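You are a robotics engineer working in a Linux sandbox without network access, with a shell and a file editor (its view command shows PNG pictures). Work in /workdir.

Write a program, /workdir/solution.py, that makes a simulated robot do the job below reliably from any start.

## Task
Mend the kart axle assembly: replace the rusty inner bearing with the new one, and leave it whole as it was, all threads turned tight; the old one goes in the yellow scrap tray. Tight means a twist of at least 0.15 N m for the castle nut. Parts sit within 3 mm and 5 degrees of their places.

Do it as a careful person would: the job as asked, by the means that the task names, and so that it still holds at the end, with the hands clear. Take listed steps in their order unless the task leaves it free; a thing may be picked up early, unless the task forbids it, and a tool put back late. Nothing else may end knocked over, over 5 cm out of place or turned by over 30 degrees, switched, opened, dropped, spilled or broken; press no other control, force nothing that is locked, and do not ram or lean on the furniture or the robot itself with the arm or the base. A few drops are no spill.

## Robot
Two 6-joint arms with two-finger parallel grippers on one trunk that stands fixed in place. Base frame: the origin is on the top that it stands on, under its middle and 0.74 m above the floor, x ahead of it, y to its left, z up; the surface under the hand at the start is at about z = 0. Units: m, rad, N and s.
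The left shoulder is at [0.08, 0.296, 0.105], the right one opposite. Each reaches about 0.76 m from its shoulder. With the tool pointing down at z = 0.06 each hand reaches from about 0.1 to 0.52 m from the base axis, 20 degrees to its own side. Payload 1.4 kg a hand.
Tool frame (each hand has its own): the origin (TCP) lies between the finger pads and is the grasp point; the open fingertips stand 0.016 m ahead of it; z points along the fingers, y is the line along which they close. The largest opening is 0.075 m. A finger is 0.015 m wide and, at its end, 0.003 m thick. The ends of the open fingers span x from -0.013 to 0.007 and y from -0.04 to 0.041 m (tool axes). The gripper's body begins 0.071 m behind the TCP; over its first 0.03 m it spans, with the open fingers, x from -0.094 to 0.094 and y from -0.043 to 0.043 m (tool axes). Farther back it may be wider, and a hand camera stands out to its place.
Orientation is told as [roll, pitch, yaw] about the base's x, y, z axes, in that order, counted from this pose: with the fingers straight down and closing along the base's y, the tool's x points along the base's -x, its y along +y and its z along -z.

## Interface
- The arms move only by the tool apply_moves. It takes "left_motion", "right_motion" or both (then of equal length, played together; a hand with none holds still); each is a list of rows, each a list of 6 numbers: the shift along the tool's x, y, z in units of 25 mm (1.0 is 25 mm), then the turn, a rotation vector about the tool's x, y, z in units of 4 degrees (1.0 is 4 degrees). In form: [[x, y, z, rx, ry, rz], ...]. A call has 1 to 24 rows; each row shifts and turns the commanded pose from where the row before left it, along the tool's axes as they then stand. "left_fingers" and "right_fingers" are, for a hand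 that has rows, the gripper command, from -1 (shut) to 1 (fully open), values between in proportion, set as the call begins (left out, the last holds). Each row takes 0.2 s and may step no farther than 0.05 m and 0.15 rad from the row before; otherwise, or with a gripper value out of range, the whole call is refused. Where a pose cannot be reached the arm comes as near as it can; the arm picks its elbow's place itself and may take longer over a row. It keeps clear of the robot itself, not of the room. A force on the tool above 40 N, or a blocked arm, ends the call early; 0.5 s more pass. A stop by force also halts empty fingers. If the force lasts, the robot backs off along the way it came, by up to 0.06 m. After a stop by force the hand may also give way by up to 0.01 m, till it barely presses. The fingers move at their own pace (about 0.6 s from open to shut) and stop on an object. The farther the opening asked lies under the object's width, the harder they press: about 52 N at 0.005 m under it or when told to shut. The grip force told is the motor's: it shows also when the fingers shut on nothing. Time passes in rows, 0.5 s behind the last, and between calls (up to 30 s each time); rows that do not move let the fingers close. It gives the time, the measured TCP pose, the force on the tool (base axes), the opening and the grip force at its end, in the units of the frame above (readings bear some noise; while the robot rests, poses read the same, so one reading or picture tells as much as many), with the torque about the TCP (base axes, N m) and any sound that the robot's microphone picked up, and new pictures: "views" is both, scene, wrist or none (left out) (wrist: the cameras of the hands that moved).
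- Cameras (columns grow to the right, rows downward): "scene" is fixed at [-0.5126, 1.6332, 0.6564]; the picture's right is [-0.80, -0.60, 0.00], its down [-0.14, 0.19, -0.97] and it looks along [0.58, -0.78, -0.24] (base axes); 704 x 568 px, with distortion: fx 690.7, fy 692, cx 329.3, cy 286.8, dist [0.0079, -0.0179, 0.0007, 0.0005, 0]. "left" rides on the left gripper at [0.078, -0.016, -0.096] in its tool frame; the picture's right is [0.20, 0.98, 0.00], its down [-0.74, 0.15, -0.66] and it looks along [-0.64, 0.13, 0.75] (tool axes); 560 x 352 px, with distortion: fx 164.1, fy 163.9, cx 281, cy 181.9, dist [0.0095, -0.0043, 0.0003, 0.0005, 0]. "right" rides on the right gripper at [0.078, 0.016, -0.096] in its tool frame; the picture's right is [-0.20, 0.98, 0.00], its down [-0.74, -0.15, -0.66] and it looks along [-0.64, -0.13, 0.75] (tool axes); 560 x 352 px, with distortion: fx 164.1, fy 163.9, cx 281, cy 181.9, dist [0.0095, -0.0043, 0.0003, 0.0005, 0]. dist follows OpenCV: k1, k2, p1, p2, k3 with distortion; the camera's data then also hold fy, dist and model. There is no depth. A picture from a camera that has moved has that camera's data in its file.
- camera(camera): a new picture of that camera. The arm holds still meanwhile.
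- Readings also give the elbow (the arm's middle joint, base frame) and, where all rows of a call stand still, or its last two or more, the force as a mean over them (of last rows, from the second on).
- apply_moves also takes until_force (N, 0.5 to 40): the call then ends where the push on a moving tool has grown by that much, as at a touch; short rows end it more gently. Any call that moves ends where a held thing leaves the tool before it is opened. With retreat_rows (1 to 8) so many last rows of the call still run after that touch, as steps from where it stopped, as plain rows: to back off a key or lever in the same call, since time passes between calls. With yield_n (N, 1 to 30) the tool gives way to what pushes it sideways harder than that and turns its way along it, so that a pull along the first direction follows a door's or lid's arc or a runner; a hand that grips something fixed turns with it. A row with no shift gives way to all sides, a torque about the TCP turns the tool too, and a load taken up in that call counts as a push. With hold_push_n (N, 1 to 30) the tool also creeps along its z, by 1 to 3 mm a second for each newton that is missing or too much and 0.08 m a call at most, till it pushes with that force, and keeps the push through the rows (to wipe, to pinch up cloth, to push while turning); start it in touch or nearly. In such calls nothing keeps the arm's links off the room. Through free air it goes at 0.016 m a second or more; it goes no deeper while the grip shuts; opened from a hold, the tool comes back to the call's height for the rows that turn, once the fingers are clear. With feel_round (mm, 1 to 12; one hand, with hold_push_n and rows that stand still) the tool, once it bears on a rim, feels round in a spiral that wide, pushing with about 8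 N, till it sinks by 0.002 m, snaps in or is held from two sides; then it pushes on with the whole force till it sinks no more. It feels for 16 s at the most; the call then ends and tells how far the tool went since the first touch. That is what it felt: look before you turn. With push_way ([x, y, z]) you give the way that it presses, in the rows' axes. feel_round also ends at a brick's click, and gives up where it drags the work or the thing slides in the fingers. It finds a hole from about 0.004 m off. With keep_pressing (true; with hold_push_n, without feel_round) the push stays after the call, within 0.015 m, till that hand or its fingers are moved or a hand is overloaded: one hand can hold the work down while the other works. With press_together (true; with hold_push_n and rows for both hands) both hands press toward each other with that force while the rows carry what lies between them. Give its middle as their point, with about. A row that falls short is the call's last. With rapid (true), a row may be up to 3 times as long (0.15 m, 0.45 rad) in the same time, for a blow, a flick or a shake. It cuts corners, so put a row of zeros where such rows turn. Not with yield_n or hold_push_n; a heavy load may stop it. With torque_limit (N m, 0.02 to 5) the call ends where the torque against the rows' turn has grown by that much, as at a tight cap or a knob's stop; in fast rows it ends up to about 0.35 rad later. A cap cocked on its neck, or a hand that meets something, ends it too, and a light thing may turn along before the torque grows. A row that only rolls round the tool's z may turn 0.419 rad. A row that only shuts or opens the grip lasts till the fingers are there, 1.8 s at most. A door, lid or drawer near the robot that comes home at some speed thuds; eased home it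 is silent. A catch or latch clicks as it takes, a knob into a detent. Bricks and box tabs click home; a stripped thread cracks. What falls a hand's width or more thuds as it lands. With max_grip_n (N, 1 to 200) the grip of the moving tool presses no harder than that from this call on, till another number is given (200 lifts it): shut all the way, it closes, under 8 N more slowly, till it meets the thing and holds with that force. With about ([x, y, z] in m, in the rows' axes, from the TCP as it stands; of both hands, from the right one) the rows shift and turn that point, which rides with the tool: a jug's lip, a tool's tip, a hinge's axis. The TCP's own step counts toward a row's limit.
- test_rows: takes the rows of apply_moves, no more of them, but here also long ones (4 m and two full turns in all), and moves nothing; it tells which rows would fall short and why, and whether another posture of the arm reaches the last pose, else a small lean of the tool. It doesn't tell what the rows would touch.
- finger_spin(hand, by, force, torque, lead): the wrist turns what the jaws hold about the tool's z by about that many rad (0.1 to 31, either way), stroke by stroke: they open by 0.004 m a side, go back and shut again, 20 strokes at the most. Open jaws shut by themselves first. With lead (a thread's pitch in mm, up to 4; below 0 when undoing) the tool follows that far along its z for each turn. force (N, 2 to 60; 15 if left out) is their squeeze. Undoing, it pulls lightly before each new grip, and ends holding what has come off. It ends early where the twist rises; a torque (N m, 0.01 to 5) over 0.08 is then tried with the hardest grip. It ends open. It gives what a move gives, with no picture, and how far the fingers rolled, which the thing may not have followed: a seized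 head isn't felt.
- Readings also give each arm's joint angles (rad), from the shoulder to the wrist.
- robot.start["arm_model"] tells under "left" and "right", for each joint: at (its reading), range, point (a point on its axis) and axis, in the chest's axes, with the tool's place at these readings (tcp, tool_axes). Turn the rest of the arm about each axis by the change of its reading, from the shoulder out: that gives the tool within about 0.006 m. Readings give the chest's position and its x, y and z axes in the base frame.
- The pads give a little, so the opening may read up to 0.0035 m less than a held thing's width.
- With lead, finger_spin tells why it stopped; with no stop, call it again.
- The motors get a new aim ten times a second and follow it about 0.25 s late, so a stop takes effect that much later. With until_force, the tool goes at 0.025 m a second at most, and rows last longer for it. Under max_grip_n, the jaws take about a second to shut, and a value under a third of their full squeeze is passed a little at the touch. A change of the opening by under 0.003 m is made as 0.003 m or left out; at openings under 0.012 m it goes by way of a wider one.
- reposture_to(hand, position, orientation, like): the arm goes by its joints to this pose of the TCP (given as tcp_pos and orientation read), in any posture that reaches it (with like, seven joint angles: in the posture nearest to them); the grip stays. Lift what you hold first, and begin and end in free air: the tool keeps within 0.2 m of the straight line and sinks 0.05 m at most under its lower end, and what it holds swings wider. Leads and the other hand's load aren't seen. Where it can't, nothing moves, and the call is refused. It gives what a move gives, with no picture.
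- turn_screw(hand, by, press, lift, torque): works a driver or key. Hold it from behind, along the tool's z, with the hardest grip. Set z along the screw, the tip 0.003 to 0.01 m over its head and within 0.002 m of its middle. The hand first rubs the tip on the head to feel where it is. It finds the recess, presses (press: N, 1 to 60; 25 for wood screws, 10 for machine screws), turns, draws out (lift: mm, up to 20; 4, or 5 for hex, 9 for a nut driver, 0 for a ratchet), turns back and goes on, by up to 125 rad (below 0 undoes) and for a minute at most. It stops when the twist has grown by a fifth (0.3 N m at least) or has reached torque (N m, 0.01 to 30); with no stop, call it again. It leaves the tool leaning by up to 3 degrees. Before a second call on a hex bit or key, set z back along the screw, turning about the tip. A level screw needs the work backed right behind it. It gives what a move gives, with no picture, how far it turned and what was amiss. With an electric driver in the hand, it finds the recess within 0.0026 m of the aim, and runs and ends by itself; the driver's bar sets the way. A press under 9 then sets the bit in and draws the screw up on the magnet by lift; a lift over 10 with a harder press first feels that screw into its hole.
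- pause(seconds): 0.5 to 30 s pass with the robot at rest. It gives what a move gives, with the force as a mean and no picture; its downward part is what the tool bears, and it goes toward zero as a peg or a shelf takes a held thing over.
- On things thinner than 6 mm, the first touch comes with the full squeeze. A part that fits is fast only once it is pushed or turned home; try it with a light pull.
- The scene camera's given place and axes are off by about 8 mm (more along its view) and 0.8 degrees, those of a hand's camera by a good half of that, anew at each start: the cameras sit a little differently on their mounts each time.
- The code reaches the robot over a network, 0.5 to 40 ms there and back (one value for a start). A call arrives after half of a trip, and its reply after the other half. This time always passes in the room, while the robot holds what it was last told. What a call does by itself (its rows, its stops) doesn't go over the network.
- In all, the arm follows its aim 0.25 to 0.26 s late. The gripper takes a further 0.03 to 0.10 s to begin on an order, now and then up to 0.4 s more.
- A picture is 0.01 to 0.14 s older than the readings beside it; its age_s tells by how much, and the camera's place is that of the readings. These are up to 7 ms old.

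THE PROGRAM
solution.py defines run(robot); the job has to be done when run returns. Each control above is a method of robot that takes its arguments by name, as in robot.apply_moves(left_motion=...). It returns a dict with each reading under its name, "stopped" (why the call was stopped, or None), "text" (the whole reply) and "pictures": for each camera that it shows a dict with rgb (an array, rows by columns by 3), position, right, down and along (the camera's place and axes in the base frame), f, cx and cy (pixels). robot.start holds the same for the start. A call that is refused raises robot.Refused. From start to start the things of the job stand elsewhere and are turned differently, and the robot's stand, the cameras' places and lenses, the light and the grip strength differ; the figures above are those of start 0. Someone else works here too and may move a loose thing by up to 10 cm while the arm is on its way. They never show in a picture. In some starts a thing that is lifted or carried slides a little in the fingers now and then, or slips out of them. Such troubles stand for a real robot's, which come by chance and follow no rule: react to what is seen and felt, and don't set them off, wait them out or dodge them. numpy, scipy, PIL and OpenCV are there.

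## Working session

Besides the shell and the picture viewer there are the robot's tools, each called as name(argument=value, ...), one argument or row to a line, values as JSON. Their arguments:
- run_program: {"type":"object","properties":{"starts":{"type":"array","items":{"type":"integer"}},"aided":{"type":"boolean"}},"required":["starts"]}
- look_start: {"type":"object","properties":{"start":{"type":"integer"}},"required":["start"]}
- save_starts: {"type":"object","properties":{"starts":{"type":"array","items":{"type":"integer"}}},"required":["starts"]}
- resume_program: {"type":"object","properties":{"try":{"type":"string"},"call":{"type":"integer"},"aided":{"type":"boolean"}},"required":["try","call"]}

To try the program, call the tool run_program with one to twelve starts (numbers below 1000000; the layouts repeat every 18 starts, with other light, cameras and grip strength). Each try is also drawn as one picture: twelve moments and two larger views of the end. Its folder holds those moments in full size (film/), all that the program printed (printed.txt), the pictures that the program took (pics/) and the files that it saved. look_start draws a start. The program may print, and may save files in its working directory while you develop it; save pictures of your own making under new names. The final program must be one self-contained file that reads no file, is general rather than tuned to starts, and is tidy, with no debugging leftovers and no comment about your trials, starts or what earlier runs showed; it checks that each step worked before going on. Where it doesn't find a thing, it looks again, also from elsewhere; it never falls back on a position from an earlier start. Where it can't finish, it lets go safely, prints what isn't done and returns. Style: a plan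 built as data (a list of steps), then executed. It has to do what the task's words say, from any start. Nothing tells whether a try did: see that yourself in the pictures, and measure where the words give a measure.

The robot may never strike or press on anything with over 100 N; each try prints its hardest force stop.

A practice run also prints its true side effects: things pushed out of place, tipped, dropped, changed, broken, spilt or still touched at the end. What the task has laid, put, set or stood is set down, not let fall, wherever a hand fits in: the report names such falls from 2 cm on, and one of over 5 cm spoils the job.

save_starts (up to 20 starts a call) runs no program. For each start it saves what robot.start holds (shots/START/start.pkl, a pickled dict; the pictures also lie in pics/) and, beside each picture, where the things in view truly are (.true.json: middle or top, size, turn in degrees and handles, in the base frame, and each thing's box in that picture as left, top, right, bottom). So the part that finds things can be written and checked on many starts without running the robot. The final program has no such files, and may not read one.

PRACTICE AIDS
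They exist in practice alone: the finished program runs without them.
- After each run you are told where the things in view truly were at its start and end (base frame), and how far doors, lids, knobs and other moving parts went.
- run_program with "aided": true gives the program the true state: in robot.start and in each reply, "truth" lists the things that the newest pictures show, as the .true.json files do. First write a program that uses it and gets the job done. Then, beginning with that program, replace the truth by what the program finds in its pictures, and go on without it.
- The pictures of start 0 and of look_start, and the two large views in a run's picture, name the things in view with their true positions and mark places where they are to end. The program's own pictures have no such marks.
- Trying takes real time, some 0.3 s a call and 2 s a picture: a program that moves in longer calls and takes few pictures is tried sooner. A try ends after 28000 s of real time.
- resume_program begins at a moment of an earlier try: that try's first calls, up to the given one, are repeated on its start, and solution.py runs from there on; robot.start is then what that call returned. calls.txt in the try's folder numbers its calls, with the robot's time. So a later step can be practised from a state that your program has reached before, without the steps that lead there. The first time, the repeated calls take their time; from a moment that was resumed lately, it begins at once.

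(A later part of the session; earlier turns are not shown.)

run_program(
  starts=[130,131,132,133,134,135,136,137,138,139,140,141],
)

```text
start 130: the program ran to its end; ended at 983 s after 760 calls; force stops 0; side effects: none; picture: runs/043_start130/film.png
truly, at the start (base frame, m): new bearing middle [0.351, -0.28, 0.006], turned -118.0 degrees; kart hub middle [0.315, -0.07, 0.066], turned -90.0 degrees; dust cap middle [0.315, -0.07, 0.11], turned -90.0 degrees; yellow scrap tray top [0.42, 0.15, 0.004], turned -90.0 degrees; yellow scrap tray middle [0.42, 0.15, 0.014], turned -90.0 degrees; new spark plug middle [0.338, 0.565, 0.049], turned 180.0 degrees; motor leaflet middle [0.657, 0.399, 0.133], turned 179.0 degrees; reed block middle [0.272, 0.565, 0.027], turned 180.0 degrees; parts block middle [0.26, 0.565, 0.013], turned 180.0 degrees; carton leaflet middle [0.54, -0.571, 0.133], turned 0.0 degrees; small carburetor middle [0.185, 0.565, 0.064], turned 180.0 degrees; kart axle leaflet middle [0.625, -0.028, 0.133], turned -90.0 degrees; filter dish middle [0.35, 0.665, 0.006], turned 180.0 degrees; pleated filter middle [0.26, 0.665, 0.014], turned 180.0 degrees
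truly, at the end (base frame, m): kart hub middle [0.315, -0.07, 0.066], turned -90.0 degrees; dust cap middle [0.315, -0.07, 0.11], turned -90.0 degrees; yellow scrap tray top [0.42, 0.15, 0.004], turned -90.0 degrees; small carburetor middle [0.185, 0.565, 0.064], turned 180.0 degrees; yellow scrap tray middle [0.42, 0.15, 0.014], turned -90.0 degrees; new spark plug middle [0.338, 0.565, 0.049], turned 180.0 degrees; reed block middle [0.272, 0.565, 0.027], turned 180.0 degrees; parts block middle [0.26, 0.565, 0.013], turned 180.0 degrees

start 131: the program ran to its end; ended at 949 s after 716 calls; force stops 0; side effects: none; picture: runs/043_start131/film.png
truly, at the start (base frame, m): new bearing middle [0.378, -0.106, 0.006], turned -32.0 degrees; kart hub middle [0.315, 0.03, 0.066], turned -90.0 degrees; dust cap middle [0.315, 0.03, 0.11], turned -90.0 degrees; yellow scrap tray top [0.42, 0.25, 0.004], turned -90.0 degrees; yellow scrap tray middle [0.42, 0.25, 0.014], turned -90.0 degrees; carton leaflet middle [0.54, -0.471, 0.133], turned 0.0 degrees; motor leaflet middle [0.64, 0.491, 0.133], turned 180.0 degrees; kart axle leaflet middle [0.616, 0.038, 0.133], turned -83.0 degrees; new spark plug middle [0.338, 0.665, 0.049], turned 180.0 degrees; reed block middle [0.272, 0.665, 0.027], turned 180.0 degrees; label feeder middle [0.23, -0.654, 0.038], turned 0.0 degrees; parts block middle [0.26, 0.665, 0.013], turned 180.0 degrees; small carburetor middle [0.185, 0.665, 0.064], turned 180.0 degrees
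truly, at the end (base frame, m): kart hub middle [0.315, 0.03, 0.066], turned -92.0 degrees; dust cap middle [0.315, 0.03, 0.11], turned -91.0 degrees; rusty inner bearing middle [0.426, 0.25, 0.01], turned -51.0 degrees; yellow scrap tray top [0.42, 0.25, 0.004], turned -90.0 degrees; yellow scrap tray middle [0.42, 0.25, 0.014], turned -90.0 degrees; carton leaflet middle [0.54, -0.471, 0.133], turned 0.0 degrees

start 132: the program ran to its end; ended at 943 s after 706 calls; force stops 0; side effects: none; picture: runs/043_start132/film.png
truly, at the start (base frame, m): new bearing middle [0.203, -0.173, 0.006], turned 59.0 degrees; kart hub middle [0.215, -0.02, 0.066], turned -90.0 degrees; dust cap middle [0.215, -0.02, 0.11], turned -90.0 degrees; yellow scrap tray top [0.32, 0.2, 0.004], turned -90.0 degrees; yellow scrap tray middle [0.32, 0.2, 0.014], turned -90.0 degrees; motor leaflet middle [0.54, 0.441, 0.133], turned 180.0 degrees; carton leaflet middle [0.44, -0.521, 0.133], turned 0.0 degrees; kart axle leaflet middle [0.52, -0.041, 0.133], turned -98.0 degrees; new spark plug middle [0.238, 0.615, 0.049], turned 180.0 degrees; reed block middle [0.172, 0.615, 0.027], turned 180.0 degrees; parts block middle [0.16, 0.615, 0.013], turned 180.0 degrees; small carburetor middle [0.085, 0.615, 0.064], turned 180.0 degrees
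truly, at the end (base frame, m): new bearing middle [0.215, -0.02, 0.042], turned 44.0 degrees; kart hub middle [0.215, -0.02, 0.066], turned -90.0 degrees; dust cap middle [0.215, -0.02, 0.11], turned -89.0 degrees; rusty inner bearing middle [0.323, 0.205, 0.01], turned -88.0 degrees; yellow scrap tray top [0.32, 0.2, 0.004], turned -90.0 degrees; yellow scrap tray middle [0.32, 0.2, 0.014], turned -90.0 degrees; carton leaflet middle [0.44, -0.521, 0.133], turned 0.0 degrees; motor leaflet middle [0.54, 0.441, 0.133], turned 180.0 degrees; new spark plug middle [0.238, 0.615, 0.049], turned 180.0 degrees; kart axle leaflet middle [0.52, -0.041, 0.133], turned -98.0 degrees

start 133: the program ran to its end; ended at 1227 s after 998 calls; force stops 0; side effects: none; picture: runs/043_start133/film.png
truly, at the start (base frame, m): new bearing middle [0.435, -0.226, 0.006], turned -22.0 degrees; kart hub middle [0.315, -0.12, 0.066], turned -90.0 degrees; dust cap middle [0.315, -0.12, 0.11], turned -90.0 degrees; yellow scrap tray top [0.42, 0.1, 0.004], turned -90.0 degrees; yellow scrap tray middle [0.42, 0.1, 0.014], turned -90.0 degrees; motor leaflet middle [0.64, 0.341, 0.133], turned 180.0 degrees; kart axle leaflet middle [0.588, -0.008, 0.133], turned -89.0 degrees; new spark plug middle [0.338, 0.515, 0.049], turned 180.0 degrees; reed block middle [0.272, 0.515, 0.027], turned 180.0 degrees; parts block middle [0.26, 0.515, 0.013], turned 180.0 degrees; carton leaflet middle [0.54, -0.621, 0.133], turned 0.0 degrees; small carburetor middle [0.185, 0.515, 0.064], turned 180.0 degrees; filter dish middle [0.35, 0.615, 0.006], turned 180.0 degrees; pleated filter middle [0.26, 0.615, 0.014], turned 180.0 degrees
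truly, at the end (base frame, m): new bearing middle [0.315, -0.12, 0.042], turned -2.0 degrees; kart hub middle [0.315, -0.12, 0.066], turned -91.0 degrees; dust cap middle [0.315, -0.12, 0.11], turned -90.0 degrees; rusty inner bearing middle [0.425, 0.103, 0.01], turned -77.0 degrees; yellow scrap tray top [0.419, 0.101, 0.004], turned -90.0 degrees; small carburetor middle [0.185, 0.515, 0.064], turned 180.0 degrees; new spark plug middle [0.338, 0.515, 0.049], turned 180.0 degrees; reed block middle [0.272, 0.515, 0.027], turned 180.0 degrees; parts block middle [0.26, 0.515, 0.013], turned 180.0 degrees; yellow scrap tray middle [0.419, 0.101, 0.014], turned -90.0 degrees

start 134: the program ran to its end; ended at 1018 s after 759 calls; force stops 0; side effects: none; picture: runs/043_start134/film.png
truly, at the start (base frame, m): new bearing middle [0.39, -0.125, 0.006], turned -106.0 degrees; kart hub middle [0.315, -0.02, 0.066], turned -90.0 degrees; dust cap middle [0.315, -0.02, 0.11], turned -90.0 degrees; yellow scrap tray top [0.42, 0.2, 0.004], turned -90.0 degrees; yellow scrap tray middle [0.42, 0.2, 0.014], turned -90.0 degrees; carton leaflet middle [0.54, -0.521, 0.133], turned 0.0 degrees; motor leaflet middle [0.64, 0.441, 0.133], turned 180.0 degrees; new spark plug middle [0.338, 0.615, 0.049], turned 180.0 degrees; reed block middle [0.272, 0.615, 0.027], turned 180.0 degrees; parts block middle [0.26, 0.615, 0.013], turned 180.0 degrees; kart axle leaflet middle [0.634, 0.016, 0.133], turned -79.0 degrees; small carburetor middle [0.185, 0.615, 0.064], turned 180.0 degrees; filter dish middle [0.35, 0.715, 0.006], turned 180.0 degrees; label feeder middle [0.23, -0.704, 0.038], turned 0.0 degrees
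truly, at the end (base frame, m): new bearing middle [0.315, -0.02, 0.042], turned -87.0 degrees; bearing spacer tube middle [0.315, -0.02, 0.066], turned -92.0 degrees; kart hub middle [0.316, -0.02, 0.066], turned -88.0 degrees; dust cap middle [0.316, -0.02, 0.11], turned -89.0 degrees; rusty inner bearing middle [0.424, 0.2, 0.01], turned -52.0 degrees; yellow scrap tray top [0.42, 0.2, 0.004], turned -90.0 degrees; yellow scrap tray middle [0.42, 0.2, 0.014], turned -90.0 degrees; new spark plug middle [0.338, 0.615, 0.049], turned 180.0 degrees; small carburetor middle [0.185, 0.615, 0.064], turned 180.0 degrees; reed block middle [0.272, 0.615, 0.027], turned 180.0 degrees; carton leaflet middle [0.54, -0.521, 0.133], turned 0.0 degrees; parts block middle [0.26, 0.615, 0.013], turned 180.0 degrees

start 135: the program ran to its end; ended at 1081 s after 818 calls; force stops 0; side effects: none; picture: runs/043_start135/film.png
truly, at the start (base frame, m): new bearing middle [0.111, 0.151, 0.006], turned -5.0 degrees; kart hub middle [0.215, 0.03, 0.066], turned -90.0 degrees; dust cap middle [0.215, 0.03, 0.11], turned -90.0 degrees; yellow scrap tray top [0.32, 0.25, 0.004], turned -90.0 degrees; yellow scrap tray middle [0.32, 0.25, 0.014], turned -90.0 degrees; carton leaflet middle [0.44, -0.471, 0.133], turned 0.0 degrees; kart axle leaflet middle [0.535, 0.087, 0.133], turned -103.0 degrees; motor leaflet middle [0.54, 0.491, 0.133], turned 180.0 degrees; new spark plug middle [0.238, 0.665, 0.049], turned 180.0 degrees; small returns carton front top flap middle [0.365, -0.691, 0.004], turned to 0.0 degrees (shut 90.0, open 0.0); small returns carton left top flap middle [0.33, -0.695, 0.01], turned to 0.0 degrees (shut 90.0, open 0.0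); small returns carton back top flap middle [0.515, -0.691, 0.013], turned to 0.0 degrees (shut 90.0, open 0.0); reed block middle [0.172, 0.665, 0.027], turned 180.0 degrees
truly, at the end (base frame, m): kart hub middle [0.216, 0.03, 0.066], turned -91.0 degrees; dust cap middle [0.216, 0.03, 0.11], turned -89.0 degrees; rusty inner bearing middle [0.318, 0.252, 0.01], turned -41.0 degrees; yellow scrap tray top [0.32, 0.251, 0.004], turned -90.0 degrees; yellow scrap tray middle [0.32, 0.251, 0.014], turned -90.0 degrees; carton leaflet middle [0.44, -0.471, 0.133], turned 0.0 degrees; motor leaflet middle [0.54, 0.491, 0.133], turned 180.0 degrees; kart axle leaflet middle [0.535, 0.087, 0.133], turned -103.0 degrees
truly, parts that move: small returns carton front top flap turns from 90 (shut) to 0 (open) degrees: 0 at the start, 0 to 0 on the way, 0 at the end; small returns carton left top flap turns from 90 (shut) to 0 (open) degrees: 0 at the start, 0 to 0 on the way, 0 at the end; small returns carton back top flap turns from 90 (shut) to 0 (open) degrees: 0 at the start, 0 to 0 on the way, 0 at the end

start 136: the simulator could not run this start; take another

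start 137: the program ran to its end; ended at 1175 s after 992 calls; force stops 0; side effects: none; picture: runs/043_start137/film.png
truly, at the start (base frame, m): new bearing middle [0.153, -0.016, 0.006], turned -112.0 degrees; kart hub middle [0.315, 0.03, 0.066], turned -90.0 degrees; dust cap middle [0.315, 0.03, 0.11], turned -90.0 degrees; yellow scrap tray top [0.42, 0.25, 0.004], turned -90.0 degrees; yellow scrap tray middle [0.42, 0.25, 0.014], turned -90.0 degrees; carton leaflet middle [0.54, -0.471, 0.133], turned 0.0 degrees; kart axle leaflet middle [0.597, 0.044, 0.133], turned -94.0 degrees; motor leaflet middle [0.64, 0.491, 0.133], turned 180.0 degrees; new spark plug middle [0.338, 0.665, 0.049], turned 180.0 degrees; label feeder middle [0.23, -0.654, 0.038], turned 0.0 degrees; reed block middle [0.272, 0.665, 0.027], turned 180.0 degrees; parts block middle [0.26, 0.665, 0.013], turned 180.0 degrees; small carburetor middle [0.185, 0.665, 0.064], turned 180.0 degrees
truly, at the end (base frame, m): kart hub middle [0.316, 0.03, 0.066], turned -91.0 degrees; dust cap middle [0.316, 0.03, 0.11], turned -90.0 degrees; rusty inner bearing middle [0.423, 0.25, 0.01], turned -53.0 degrees; yellow scrap tray top [0.42, 0.251, 0.004], turned -90.0 degrees; yellow scrap tray middle [0.42, 0.251, 0.014], turned -90.0 degrees; carton leaflet middle [0.54, -0.471, 0.133], turned 0.0 degrees

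start 138: the program ran to its end; ended at 1063 s after 802 calls; force stops 0; side effects: none; picture: runs/043_start138/film.png
truly, at the start (base frame, m): new bearing middle [0.349, 0.128, 0.006], turned -52.0 degrees; kart hub middle [0.215, 0.03, 0.066], turned -90.0 degrees; dust cap middle [0.215, 0.03, 0.11], turned -90.0 degrees; yellow scrap tray top [0.32, 0.25, 0.004], turned -90.0 degrees; yellow scrap tray middle [0.32, 0.25, 0.014], turned -90.0 degrees; carton leaflet middle [0.44, -0.471, 0.133], turned 0.0 degrees; kart axle leaflet middle [0.535, 0.13, 0.133], turned -82.0 degrees; motor leaflet middle [0.54, 0.491, 0.133], turned 180.0 degrees; new spark plug middle [0.238, 0.665, 0.049], turned 180.0 degrees; small returns carton front top flap middle [0.365, -0.691, 0.004], turned to 0.0 degrees (shut 90.0, open 0.0); small returns carton left top flap middle [0.33, -0.695, 0.01], turned to 0.0 degrees (shut 90.0, open 0.0); small returns carton back top flap middle [0.515, -0.691, 0.013], turned to 0.0 degrees (shut 90.0, open 0.0); reed block middle [0.172, 0.665, 0.027], turned 180.0 degrees; parts block middle [0.16, 0.665, 0.013], turned 180.0 degrees
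truly, at the end (base frame, m): kart hub middle [0.215, 0.03, 0.066], turned -90.0 degrees; dust cap middle [0.215, 0.03, 0.11], turned -90.0 degrees; rusty inner bearing middle [0.324, 0.25, 0.01], turned -33.0 degrees; yellow scrap tray top [0.32, 0.25, 0.004], turned -90.0 degrees; yellow scrap tray middle [0.32, 0.25, 0.014], turned -90.0 degrees; carton leaflet middle [0.44, -0.471, 0.133], turned 0.0 degrees; kart axle leaflet middle [0.535, 0.13, 0.133], turned -82.0 degrees; motor leaflet middle [0.54, 0.491, 0.133], turned 180.0 degrees
truly, parts that move: small returns carton front top flap turns from 90 (shut) to 0 (open) degrees: 0 at the start, 0 to 0 on the way, 0 at the end; small returns carton left top flap turns from 90 (shut) to 0 (open) degrees: 0 at the start, 0 to 0 on the way, 0 at the end; small returns carton back top flap turns from 90 (shut) to 0 (open) degrees: 0 at the start, 0 to 0 on the way, 0 at the end

start 139: the program ran to its end; ended at 979 s after 739 calls; force stops 1, the hardest at 41 N; side effects: none; picture: runs/043_start139/film.png
truly, at the start (base frame, m): new bearing middle [0.379, -0.145, 0.006], turned -20.0 degrees; kart hub middle [0.265, -0.02, 0.066], turned -90.0 degrees; dust cap middle [0.265, -0.02, 0.11], turned -90.0 degrees; yellow scrap tray top [0.37, 0.2, 0.004], turned -90.0 degrees; yellow scrap tray middle [0.37, 0.2, 0.014], turned -90.0 degrees; motor leaflet middle [0.59, 0.441, 0.133], turned 180.0 degrees; carton leaflet middle [0.49, -0.521, 0.133], turned 0.0 degrees; kart axle leaflet middle [0.605, 0.093, 0.133], turned -102.0 degrees; new spark plug middle [0.288, 0.615, 0.049], turned 180.0 degrees; reed block middle [0.222, 0.615, 0.027], turned 180.0 degrees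; parts block middle [0.21, 0.615, 0.013], turned 180.0 degrees; small carburetor middle [0.135, 0.615, 0.064], turned 180.0 degrees; filter dish middle [0.3, 0.715, 0.006], turned 180.0 degrees
truly, at the end (base frame, m): new bearing middle [0.265, -0.02, 0.042], turned 8.0 degrees; kart hub middle [0.264, -0.02, 0.066], turned -90.0 degrees; dust cap middle [0.264, -0.02, 0.11], turned -90.0 degrees; rusty inner bearing middle [0.372, 0.206, 0.01], turned -83.0 degrees; yellow scrap tray top [0.369, 0.201, 0.004], turned -90.0 degrees; yellow scrap tray middle [0.369, 0.201, 0.014], turned -90.0 degrees; carton leaflet middle [0.49, -0.521, 0.133], turned 0.0 degrees; new spark plug middle [0.288, 0.615, 0.049], turned 180.0 degrees; reed block middle [0.222, 0.615, 0.027], turned 180.0 degrees; motor leaflet middle [0.59, 0.441, 0.133], turned 180.0 degrees; small carburetor middle [0.135, 0.615, 0.064], turned 180.0 degrees; parts block middle [0.21, 0.615, 0.013], turned 180.0 degrees

start 140: the program ran to its end; ended at 909 s after 687 calls; force stops 0; side effects: none; picture: runs/043_start140/film.png
truly, at the start (base frame, m): new bearing middle [0.353, -0.287, 0.006], turned 77.0 degrees; kart hub middle [0.315, -0.12, 0.066], turned -90.0 degrees; dust cap middle [0.315, -0.12, 0.11], turned -90.0 degrees; yellow scrap tray top [0.42, 0.1, 0.004], turned -90.0 degrees; yellow scrap tray middle [0.42, 0.1, 0.014], turned -90.0 degrees; motor leaflet middle [0.64, 0.341, 0.133], turned 180.0 degrees; new spark plug middle [0.338, 0.515, 0.049], turned 180.0 degrees; kart axle leaflet middle [0.626, -0.046, 0.133], turned -98.0 degrees; reed block middle [0.272, 0.515, 0.027], turned 180.0 degrees; parts block middle [0.26, 0.515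, 0.013], turned 180.0 degrees; carton leaflet middle [0.54, -0.621, 0.133], turned 0.0 degrees; small carburetor middle [0.185, 0.515, 0.064], turned 180.0 degrees; filter dish middle [0.35, 0.615, 0.006], turned 180.0 degrees; pleated filter middle [0.26, 0.615, 0.014], turned 180.0 degrees
truly, at the end (base frame, m): kart hub middle [0.315, -0.121, 0.066], turned -91.0 degrees; dust cap middle [0.315, -0.121, 0.11], turned -90.0 degrees; rusty inner bearing middle [0.425, 0.104, 0.01], turned -77.0 degrees; yellow scrap tray top [0.42, 0.1, 0.004], turned -90.0 degrees; small carburetor middle [0.185, 0.515, 0.064], turned 180.0 degrees; new spark plug middle [0.338, 0.515, 0.049], turned 180.0 degrees; reed block middle [0.272, 0.515, 0.027], turned 180.0 degrees; parts block middle [0.26, 0.515, 0.013], turned 180.0 degrees; yellow scrap tray middle [0.42, 0.1, 0.014], turned -90.0 degrees

start 141: the program ran to its end; ended at 970 s after 691 calls; force stops 0; side effects: none; picture: runs/043_start141/film.png
truly, at the start (base frame, m): new bearing middle [0.283, -0.065, 0.006], turned 19.0 degrees; kart hub middle [0.265, 0.03, 0.066], turned -90.0 degrees; dust cap middle [0.265, 0.03, 0.11], turned -90.0 degrees; yellow scrap tray top [0.37, 0.25, 0.004], turned -90.0 degrees; yellow scrap tray middle [0.37, 0.25, 0.014], turned -90.0 degrees; carton leaflet middle [0.49, -0.471, 0.133], turned 0.0 degrees; kart axle leaflet middle [0.582, 0.119, 0.133], turned -89.0 degrees; motor leaflet middle [0.59, 0.491, 0.133], turned 180.0 degrees; new spark plug middle [0.288, 0.665, 0.049], turned 180.0 degrees; small returns carton front top flap middle [0.415, -0.691, 0.004], turned to 0.0 degrees (shut 90.0, open 0.0); small returns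 carton left top flap middle [0.38, -0.695, 0.01], turned to 0.0 degrees (shut 90.0, open 0.0); reed block middle [0.222, 0.665, 0.027], turned 180.0 degrees; label feeder middle [0.18, -0.654, 0.038], turned 0.0 degrees; parts block middle [0.21, 0.665, 0.013], turned 180.0 degrees
truly, at the end (base frame, m): kart hub middle [0.265, 0.03, 0.066], turned -91.0 degrees; dust cap middle [0.265, 0.03, 0.11], turned -120.0 degrees; rusty inner bearing middle [0.375, 0.251, 0.01], turned -46.0 degrees; yellow scrap tray top [0.37, 0.25, 0.004], turned -90.0 degrees; yellow scrap tray middle [0.37, 0.25, 0.014], turned -90.0 degrees; carton leaflet middle [0.49, -0.471, 0.133], turned 0.0 degrees; kart axle leaflet middle [0.582, 0.119, 0.133], turned -89.0 degrees
truly, parts that move: small returns carton front top flap turns from 90 (shut) to 0 (open) degrees: 0 at the start, 0 to 0 on the way, 0 at the end; small returns carton left top flap turns from 90 (shut) to 0 (open) degrees: 0 at the start, 0 to 0 on the way, 0 at the end
```

```bash
cd /workdir; cat tmp/ends.py; python3 tmp/ends.py 043; cat tmp/last.py; ls runs/043_start130 runs/043_start130/pics | head -30
```

```text
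import sys,glob,cv2,numpy as np
runs=sorted(glob.glob(f'runs/{sys.argv[1]}_start*'),key=lambda r:int(r.split('start')[1]))
tiles=[]
for r in runs:
    fs=sorted(glob.glob(r+'/film/*'))
    fs=[f for f in fs if f.endswith(('png','jpg'))]
    if not fs: continue
    im=cv2.imread(fs[-1]); h,w=im.shape[:2]
    t=cv2.resize(im[int(.15*h):int(.75*h),int(.15*w):int(.85*w)],(420,290),interpolation=cv2.INTER_CUBIC)
    cv2.putText(t,r.split('start')[1],(5,22),0,0.8,(0,255,255),2); tiles.append(t)
    print(r,repr(open(r+'/printed.txt').read()[:300]))
while len(tiles)%3: tiles.append(np.zeros_like(tiles[0]))
cv2.imwrite('tmp/ends.png',np.vstack([np.hstack(tiles[i:i+3]) for i in range(0,len(tiles),3)]))
runs/043_start130 ''
runs/043_start131 ''
runs/043_start132 ''
runs/043_start133 ''
runs/043_start134 ''
runs/043_start135 ''
runs/043_start137 ''
runs/043_start138 ''
runs/043_start139 ''
runs/043_start140 ''
runs/043_start141 ''
import sys,glob,cv2,numpy as np
rows=[]
for r in sys.argv[1:]:
    fs=sorted(f for f in glob.glob(f'runs/{r}/pics/*') if f.endswith(('png','jpg')) and 'scene' not in f)
    row=[]
    for f in (fs[-3],fs[-1]):
        t=cv2.imread(f); cv2.putText(t,r+' '+f.split('/')[-1],(5,22),0,0.6,(0,255,255),2); row.append(t)
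    rows.append(np.hstack(row))
cv2.imwrite('tmp/last.png',np.vstack(rows))
runs/043_start130:
calls.txt
film
film.png
pics
printed.txt
solution.py

runs/043_start130/pics:
000_left.json
000_left.png
000_right.json
000_right.png
000_scene.json
000_scene.png
007_right.json
007_right.png
010_left.json
010_left.png
017_right.json
017_right.png
019_right.json
019_right.png
022_right.json
022_right.png
024_right.json
024_right.png
026_right.json
026_right.png
029_right.json
```

View /workdir/tmp/ends.png

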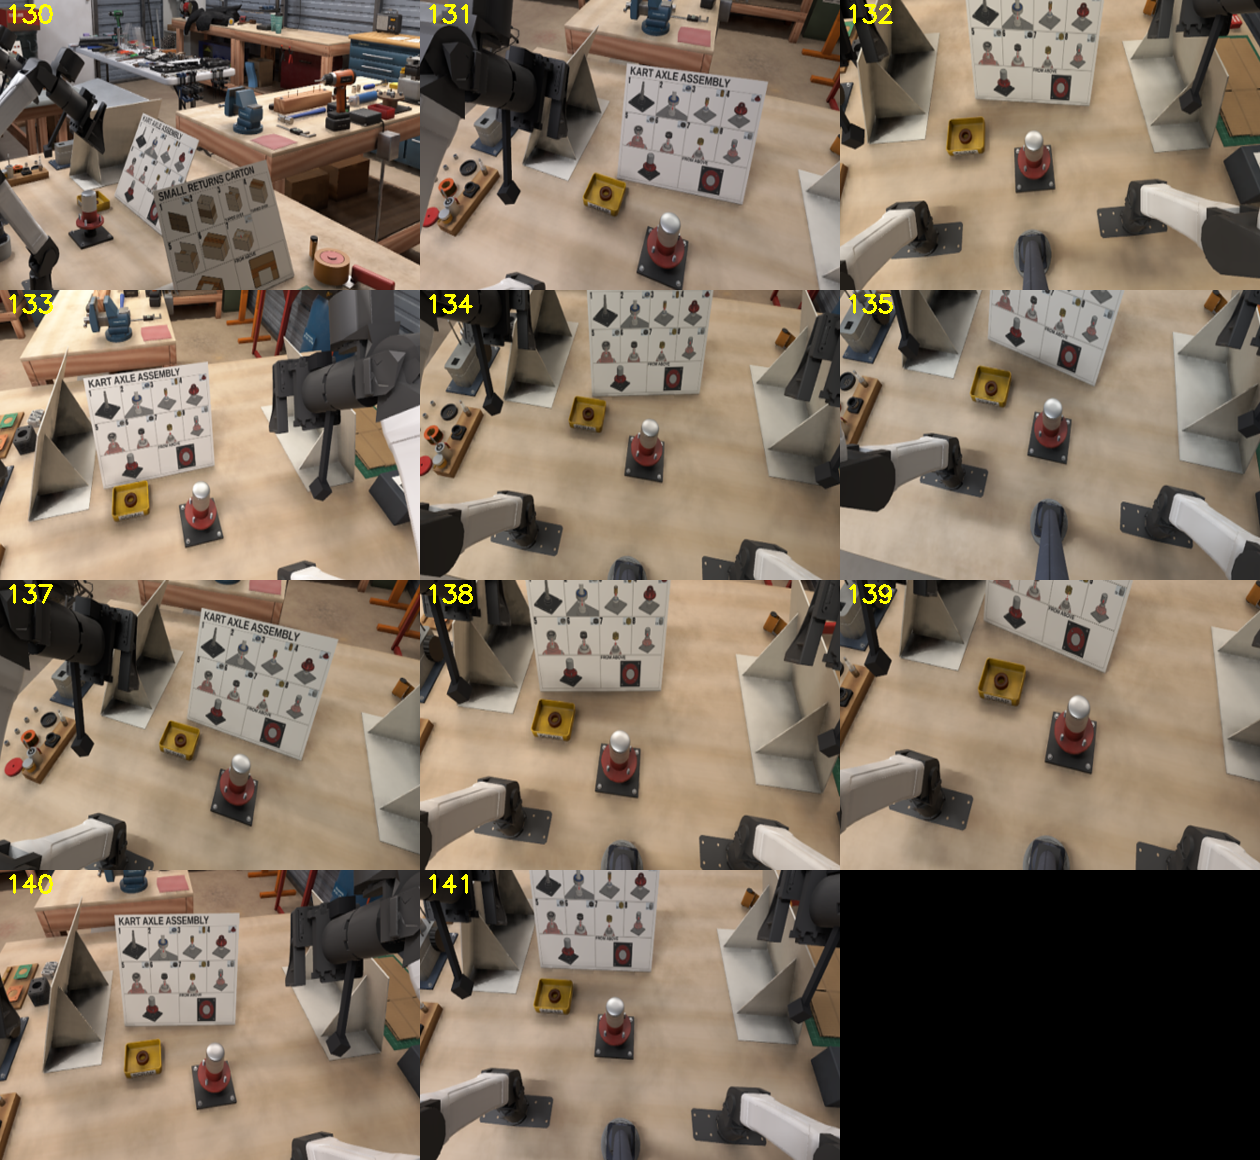

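```bash
cd /workdir; python3 tmp/last.py 043_start130 038_start118; head -5 runs/043_start139/calls.txt; grep -n -i "stop\|force" runs/043_start139/calls.txt | head; ls runs/043_start139/pics | grep png | tr '\n' ' '
```

```text
1 1.2 s apply_moves
2 2.7 s apply_moves
3 3.8 s apply_moves
4 5.3 s apply_moves
5 8.3 s apply_moves
000_left.png 000_right.png 000_scene.png 007_right.png 010_left.png 017_right.png 019_right.png 022_right.png 024_right.png 026_right.png 029_right.png 031_right.png 034_right.png 036_right.png 039_right.png 043_right.png 072_right.png 075_right.png 215_right.png 217_right.png 246_right.png 248_right.png 272_right.png 275_right.png 302_right.png 304_right.png 317_right.png 319_right.png 346_right.png 349_right.png 363_right.png 378_right.png 381_right.png 425_right.png 429_right.png 467_right.png 470_right.png 513_right.png 515_right.png 518_right.png 549_right.png 552_right.png 583_right.png 586_right.png 743_right.png 746_right.png 793_right.png 
```

View /workdir/tmp/last.png

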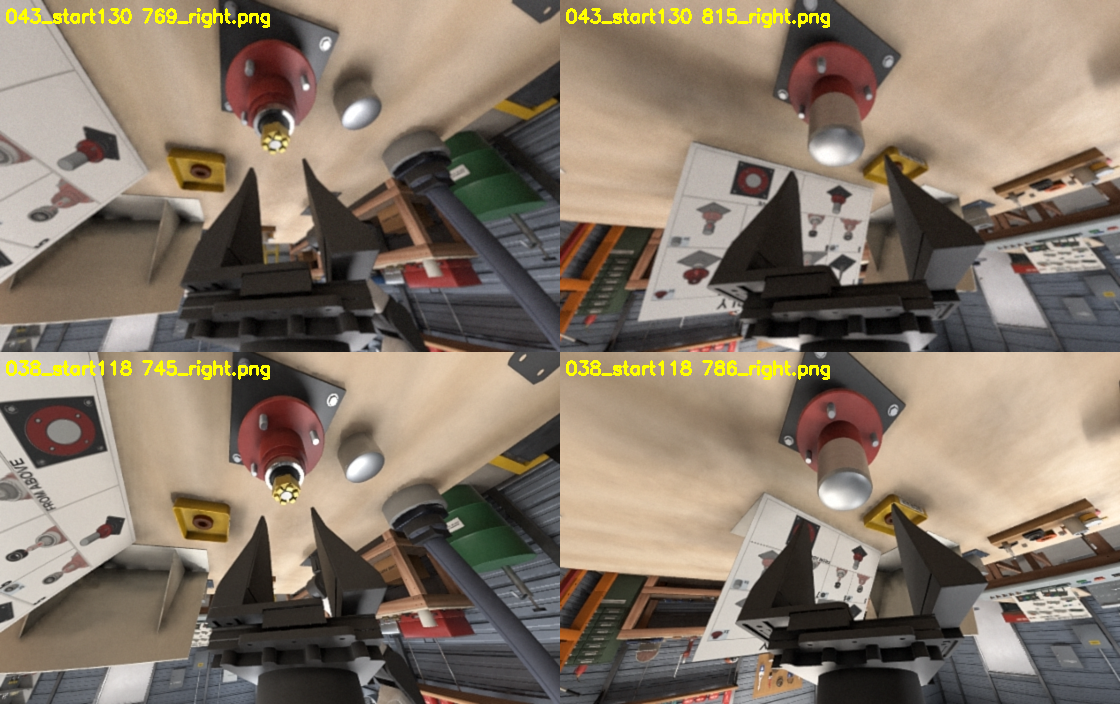

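```bash
cd /workdir; cat tmp/v.py; ls runs/043_start141/pics | grep png | tr '\n' ' '; echo; ls runs/043_start140/pics | grep png | tr '\n' ' '; python3 - <<'E'
import glob,cv2,numpy as np
def sheet(run,out,first=0):
    fs=sorted(f for f in glob.glob(f'runs/{run}/pics/*.png') if 'scene' not in f)
    fs=[f for f in fs if int(f.split('/')[-1][:3])>=first]
    ts=[]
    for f in fs:
        t=cv2.resize(cv2.imread(f)[:264,70:490],(280,176),interpolation=cv2.INTER_AREA); cv2.putText(t,f.split('/')[-1][:5],(5,18),0,0.6,(0,255,255),2); ts.append(t)
    while len(ts)%5: ts.append(np.zeros_like(ts[0]))
    cv2.imwrite(out,np.vstack([np.hstack(ts[i:i+5]) for i in range(0,len(ts),5)]))
sheet('043_start139','tmp/s139.png',40); sheet('043_start141','tmp/s141.png',40)
E
```

```text
import sys; exec(open('tmp/lib.py').read())
ims=[]
for a in sys.argv[1:]:
    run,n=a.split(':'); v=shot(run,int(n)); im=bgr(v); cv2.putText(im,a+' '+v.tag[-30:],(3,14),0,0.45,(0,255,255),1); ims.append(im)
tile(ims,2)
000_left.png 000_right.png 000_scene.png 007_right.png 010_left.png 017_left.png 020_left.png 022_left.png 024_left.png 026_left.png 029_left.png 031_left.png 034_left.png 036_left.png 039_left.png 042_left.png 069_left.png 072_left.png 195_left.png 197_left.png 221_left.png 224_left.png 249_left.png 251_left.png 276_left.png 278_left.png 305_left.png 309_left.png 320_left.png 333_left.png 340_right.png 342_right.png 344_right.png 346_right.png 348_right.png 350_right.png 352_right.png 354_right.png 356_right.png 358_right.png 362_right.png 398_right.png 405_left.png 438_left.png 441_left.png 482_left.png 484_left.png 487_left.png 523_left.png 526_left.png 555_left.png 558_left.png 697_left.png 700_left.png 702_left.png 705_left.png 743_left.png 
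000_left.png 000_right.png 000_scene.png 007_right.png 010_left.png 017_right.png 019_right.png 022_right.png 024_right.png 026_right.png 029_right.png 031_right.png 034_right.png 036_right.png 039_right.png 043_right.png 072_right.png 074_right.png 203_right.png 205_right.png 233_right.png 235_right.png 260_right.png 262_right.png 290_right.png 293_right.png 319_right.png 322_right.png 337_right.png 349_right.png 352_right.png 397_right.png 400_right.png 439_right.png 442_right.png 483_right.png 485_right.png 488_right.png 519_right.png 523_right.png 550_right.png 553_right.png 693_right.png 696_right.png 740_right.png 
```

View /workdir/tmp/s139.png

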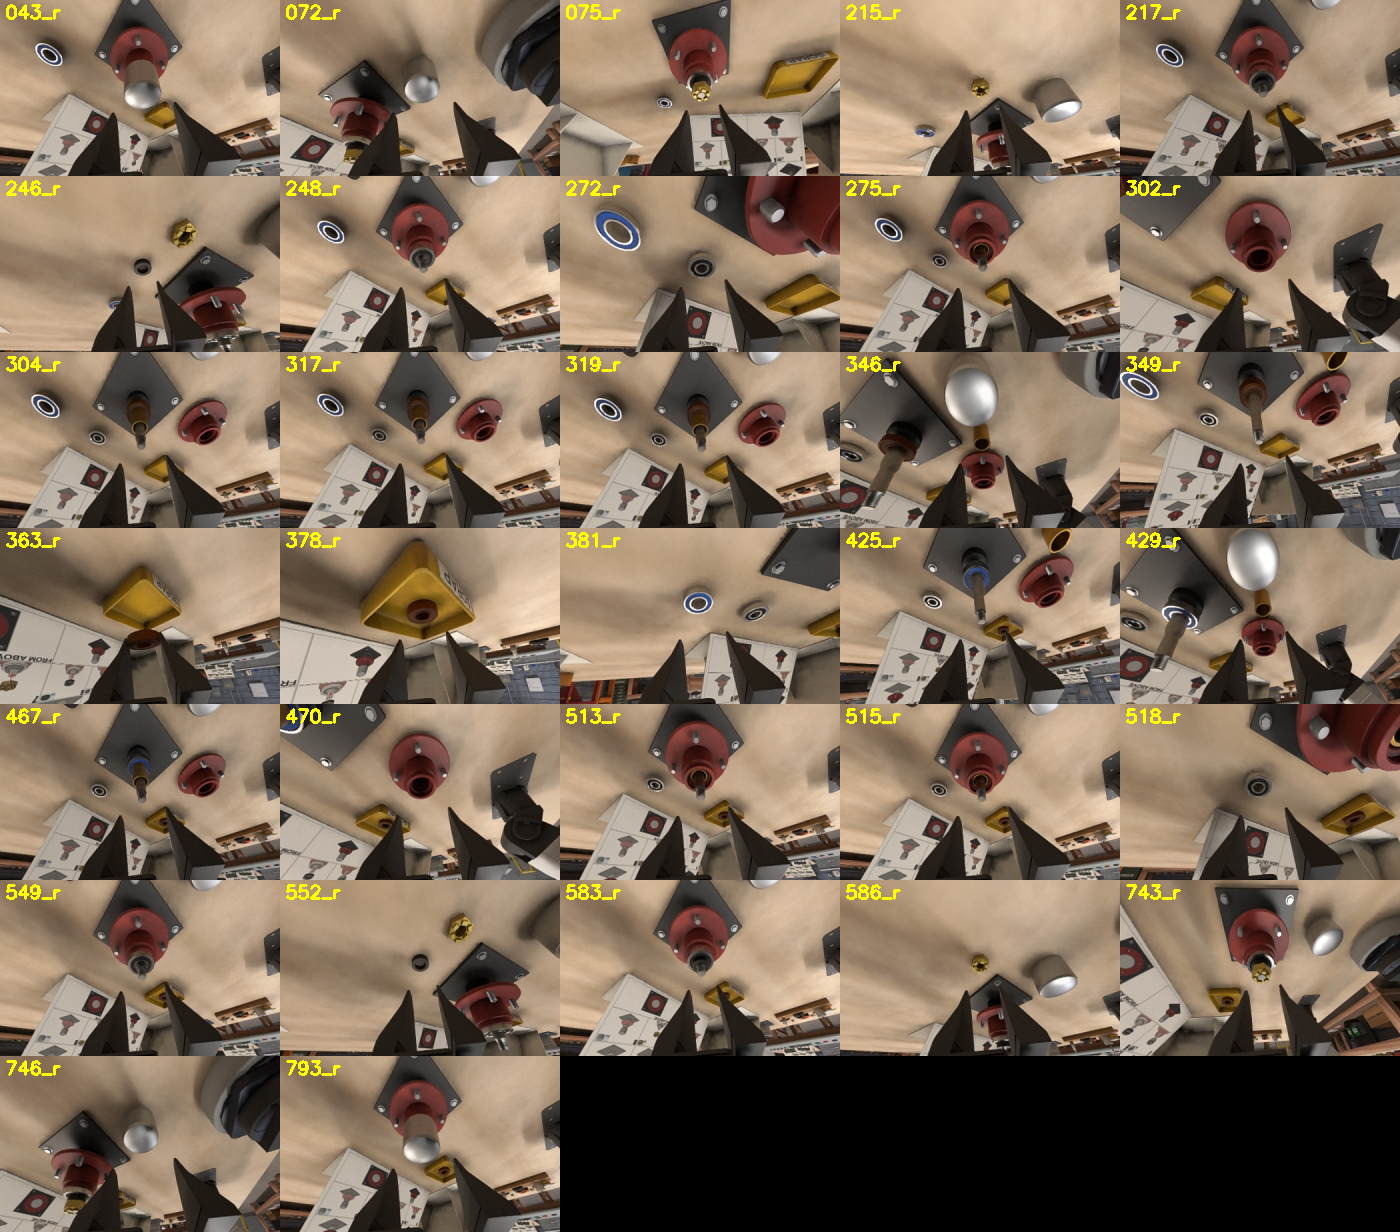

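View /workdir/tmp/s141.png

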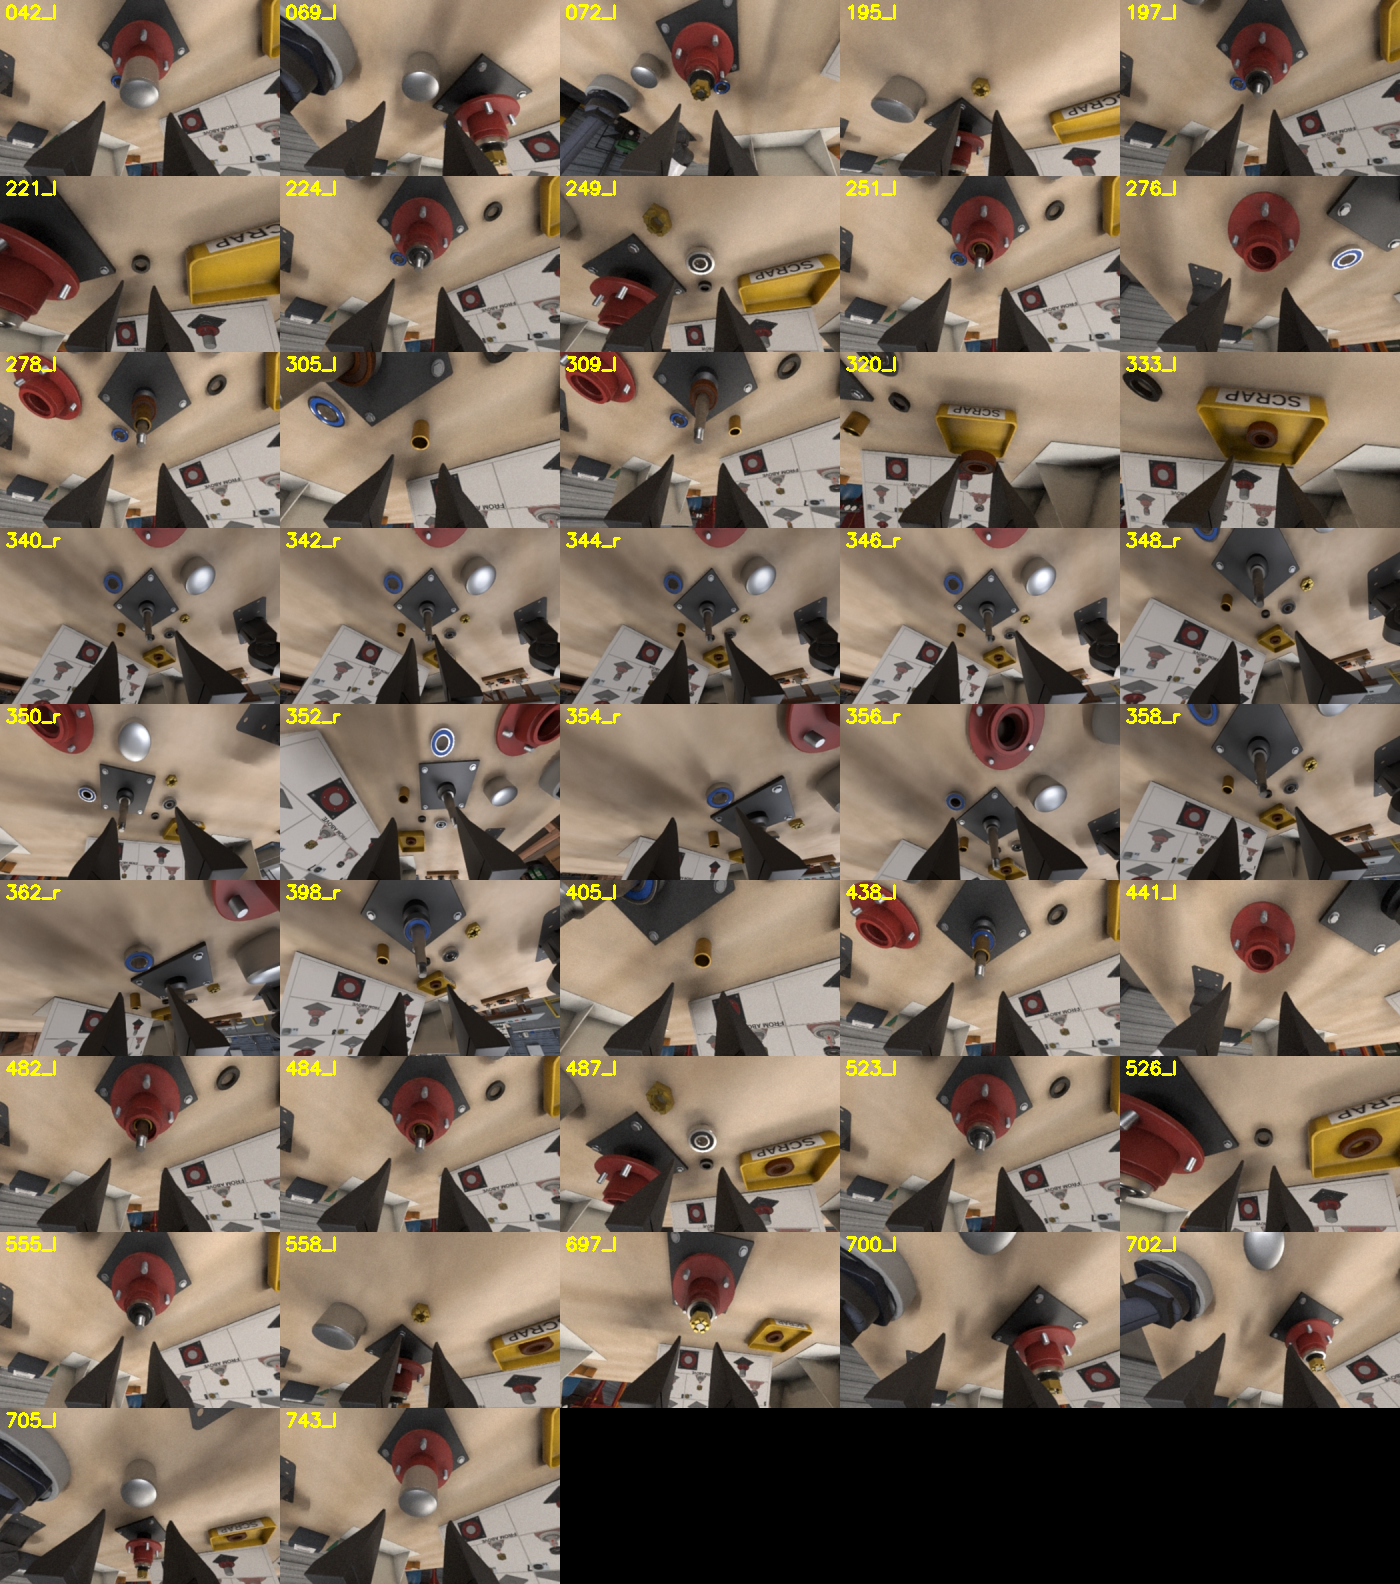

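```bash
cd /workdir; ls -d runs/039* runs/04[0-2]* | head -30; cat dev/dbg.py | head -80; cat tmp/seg.py; sed -n 285,300p runs/043_start139/calls.txt
```

```text
runs/039_start112
runs/039_start120
runs/040_start124
runs/040_start125
runs/040_start126
runs/040_start127
runs/040_start128
runs/040_start129
runs/041_start112
runs/042_start112


import pickle, time as _time, functools, traceback
np.set_printoptions(suppress=True, linewidth=200)
def mm(v): return np.round(np.asarray(v)*1000,1)
def dg(v): return np.round(np.degrees(v),1)
_LOGF=open('trace.txt','w'); _N=[0]; SHOTS=[]; _STACK=[]; _T=[0.0]; _JOB=[None]
def note(*a): print('#',*a,file=_LOGF,flush=True)
def _show(a):
    if isinstance(a,Part): return a.name
    if isinstance(a,Hand): return a.side
    if isinstance(a,Pose): return f'P{mm(a.p)}{dg(attitude(a))}'
    if isinstance(a,np.ndarray): return str(mm(a)) if a.size<=3 else f'arr{mm(a.mean(0))}'
    if isinstance(a,(float,np.floating)): return str(round(float(a),4))
    if isinstance(a,tuple): return '('+','.join(map(_show,a))+')'
    if isinstance(a,list): return f'list{len(a)}'
    if isinstance(a,View): return f'view{getattr(a,"n","")}'
    if isinstance(a,dict): return ''.join(h.side[0] for h in a)
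    if callable(a): return ''
    return str(a)
_call=Hand.call
def _traced(self, control, **a):
    r=_call(self, control, **a); _N[0]+=1; _T[0]=r.get('time',0)
    if control!='camera':
        e=self.read_pose().minus(self.command); p=self.pose()
        extra=[l for l in r['text'].split('\n') if not l.startswith(('left_','right_','time','chest','head','truth','pictures','stops so far')) and 'joints allow' not in l]
        print(_N[0],self.side[0],r['time'],'at',mm(p.p),dg(attitude(p)),'lag',mm(e[:3]),dg(e[3:]),'F',self.reading('force'),'Tz',self.reading('ft_torque')[2],'w',round(self.width*1000,1),'rows',len(a.get(self.side+'_motion',[])),' | '.join(extra)[:300],file=_LOGF,flush=True)
    else: print(_N[0],self.side[0],'picture',file=_LOGF,flush=True)
    return r
Hand.call=_traced
_picture=Hand.picture
def _kept(self):
    v=_picture(self); v.truth=self.reply.get('truth'); v.n=_N[0]
    b=_JOB[0].bench if _JOB[0] else None
    v.rec=dict(n=v.n,side=self.side,rgb=v.image.astype(np.uint8),K=v.K,dist=v.dist,p=v.pose.p,R=v.pose.R,truth=v.truth,blocked=np.packbits(v.blocked),width=self.width,tag='/'.join(_STACK),drums=b and b.drums(),lying=b and {k.name:x for k,x in b.lying.items()})
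    SHOTS.append(v.rec); return v
Hand.picture=_kept
_place=Hand.place
def _placed(self,view):
    _place(self,view)
    if hasattr(view,'rec'): view.rec.update(p=view.pose.p,R=view.pose.R)
Hand.place=_placed
def _wrap(owner,name,stack=False):
    f=owner[name] if isinstance(owner,dict) else getattr(owner,name)
    @functools.wraps(f)
    def g(*a,**k):
        args=' '.join(_show(x) for x in (a if isinstance(owner,dict) else a[1:]))
        if stack: _STACK.append(f'{name} {args}'[:32].strip()); note('>'*len(_STACK),name,args)
        try: r=f(*a,**k)
        except Exception as e:
            note('!!',name,args,repr(e)); raise
        finally:
            if stack: _STACK.pop()
        if not stack or r is not None: note('  =',name,args,'->',_show(r))
        return r
    if isinstance(owner,dict): owner[name]=g
    else: setattr(owner,name,g)
for _n in 'calibrate locate locate_tray pick_up lift close_on set_down park take_off unscrew screw_on recover rest leave_on_axle align'.split(): _wrap(Job,_n,True)
for _n in 'choose_grip free_spot tighten nut_is_loose'.split(): _wrap(Job,_n)
for _n in 'lower is_allowed feel_round'.split(): _wrap(Hand,_n)
_fs=fit_stand
def fit_stand(view,*a):
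    r=_fs(view,*a); note('  stand share',round(r[0],2)); return r
_fse=fit_seat
def fit_seat(*a):
    r=_fse(*a); note('  seat share',round(r[0],2)); return r
_fp=find_part
def find_part(view,part,covers,solids,hint,postures,ground):
    r=_fp(view,part,covers,solids,hint,postures,ground); post=r and max(postures,key=lambda p:p.R[:,2]@r[1])
    note('  find',part.name,'view',view.n,'hint',_show(hint),'->',_show(r and r[0]),'' if r is None else str(round(float(agreement(view,part,ground(part,r[0])*post,np.zeros((1,3)),0.04,covers)[0]),2))+('' if r[1][2]>0.5 else 'side%d'%math.degrees(bearing(r[1])))); return r
_ft=find_tray
def find_tray(view,covers):
    r=_ft(view,covers); note('  tray view',view.n,round(r[0],2),_show(r[1])); return r
def _extra(job,tag):
    _STACK.append(tag); v=job.hand.picture(); _STACK.pop(); h=job.hand
    v.rec.update(tool=(h.pose().p,h.pose().R),offset=h.load and h.load.offset,held=h.load and h.load.part.name)
_soa=shows_on_axle
def shows_on_axle(view,part,seat):
    pose,s=fit_part(view,part,Pose(seat),0.002,FLAT,[] if part in (NUT,CAP) else [(0,0,0.006,OLD.seat,AXLE_TIP)]); note('* on%.2f'%(s+colour_share(view,part,pose))); return _soa(view,part,seat)
_fst=find_studs
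import sys,re
run,a,b=sys.argv[1],int(sys.argv[2]),int(sys.argv[3]); full=len(sys.argv)>4; n=0
for l in open(f'runs/{run}/trace.txt'):
    if l[0]!='#': n=int(l.split()[0])
    if a<=n<=b and 'is_allowed' not in l and (full or l[0]=='#'): print((f'{n} ' if l[0]=='#' else '')+re.sub(r' +',' ',l.rstrip())[:170])
285 406.0 s apply_moves
286 406.8 s apply_moves
287 407.5 s apply_moves
288 408.2 s apply_moves
289 408.9 s apply_moves
290 409.7 s apply_moves
291 411.1 s apply_moves
292 414.6 s apply_moves
293 415.1 s test_rows
294 418.1 s apply_moves
295 419.0 s apply_moves
296 419.8 s apply_moves
297 420.7 s apply_moves
298 421.6 s apply_moves
299 422.5 s apply_moves
300 423.5 s apply_moves
```

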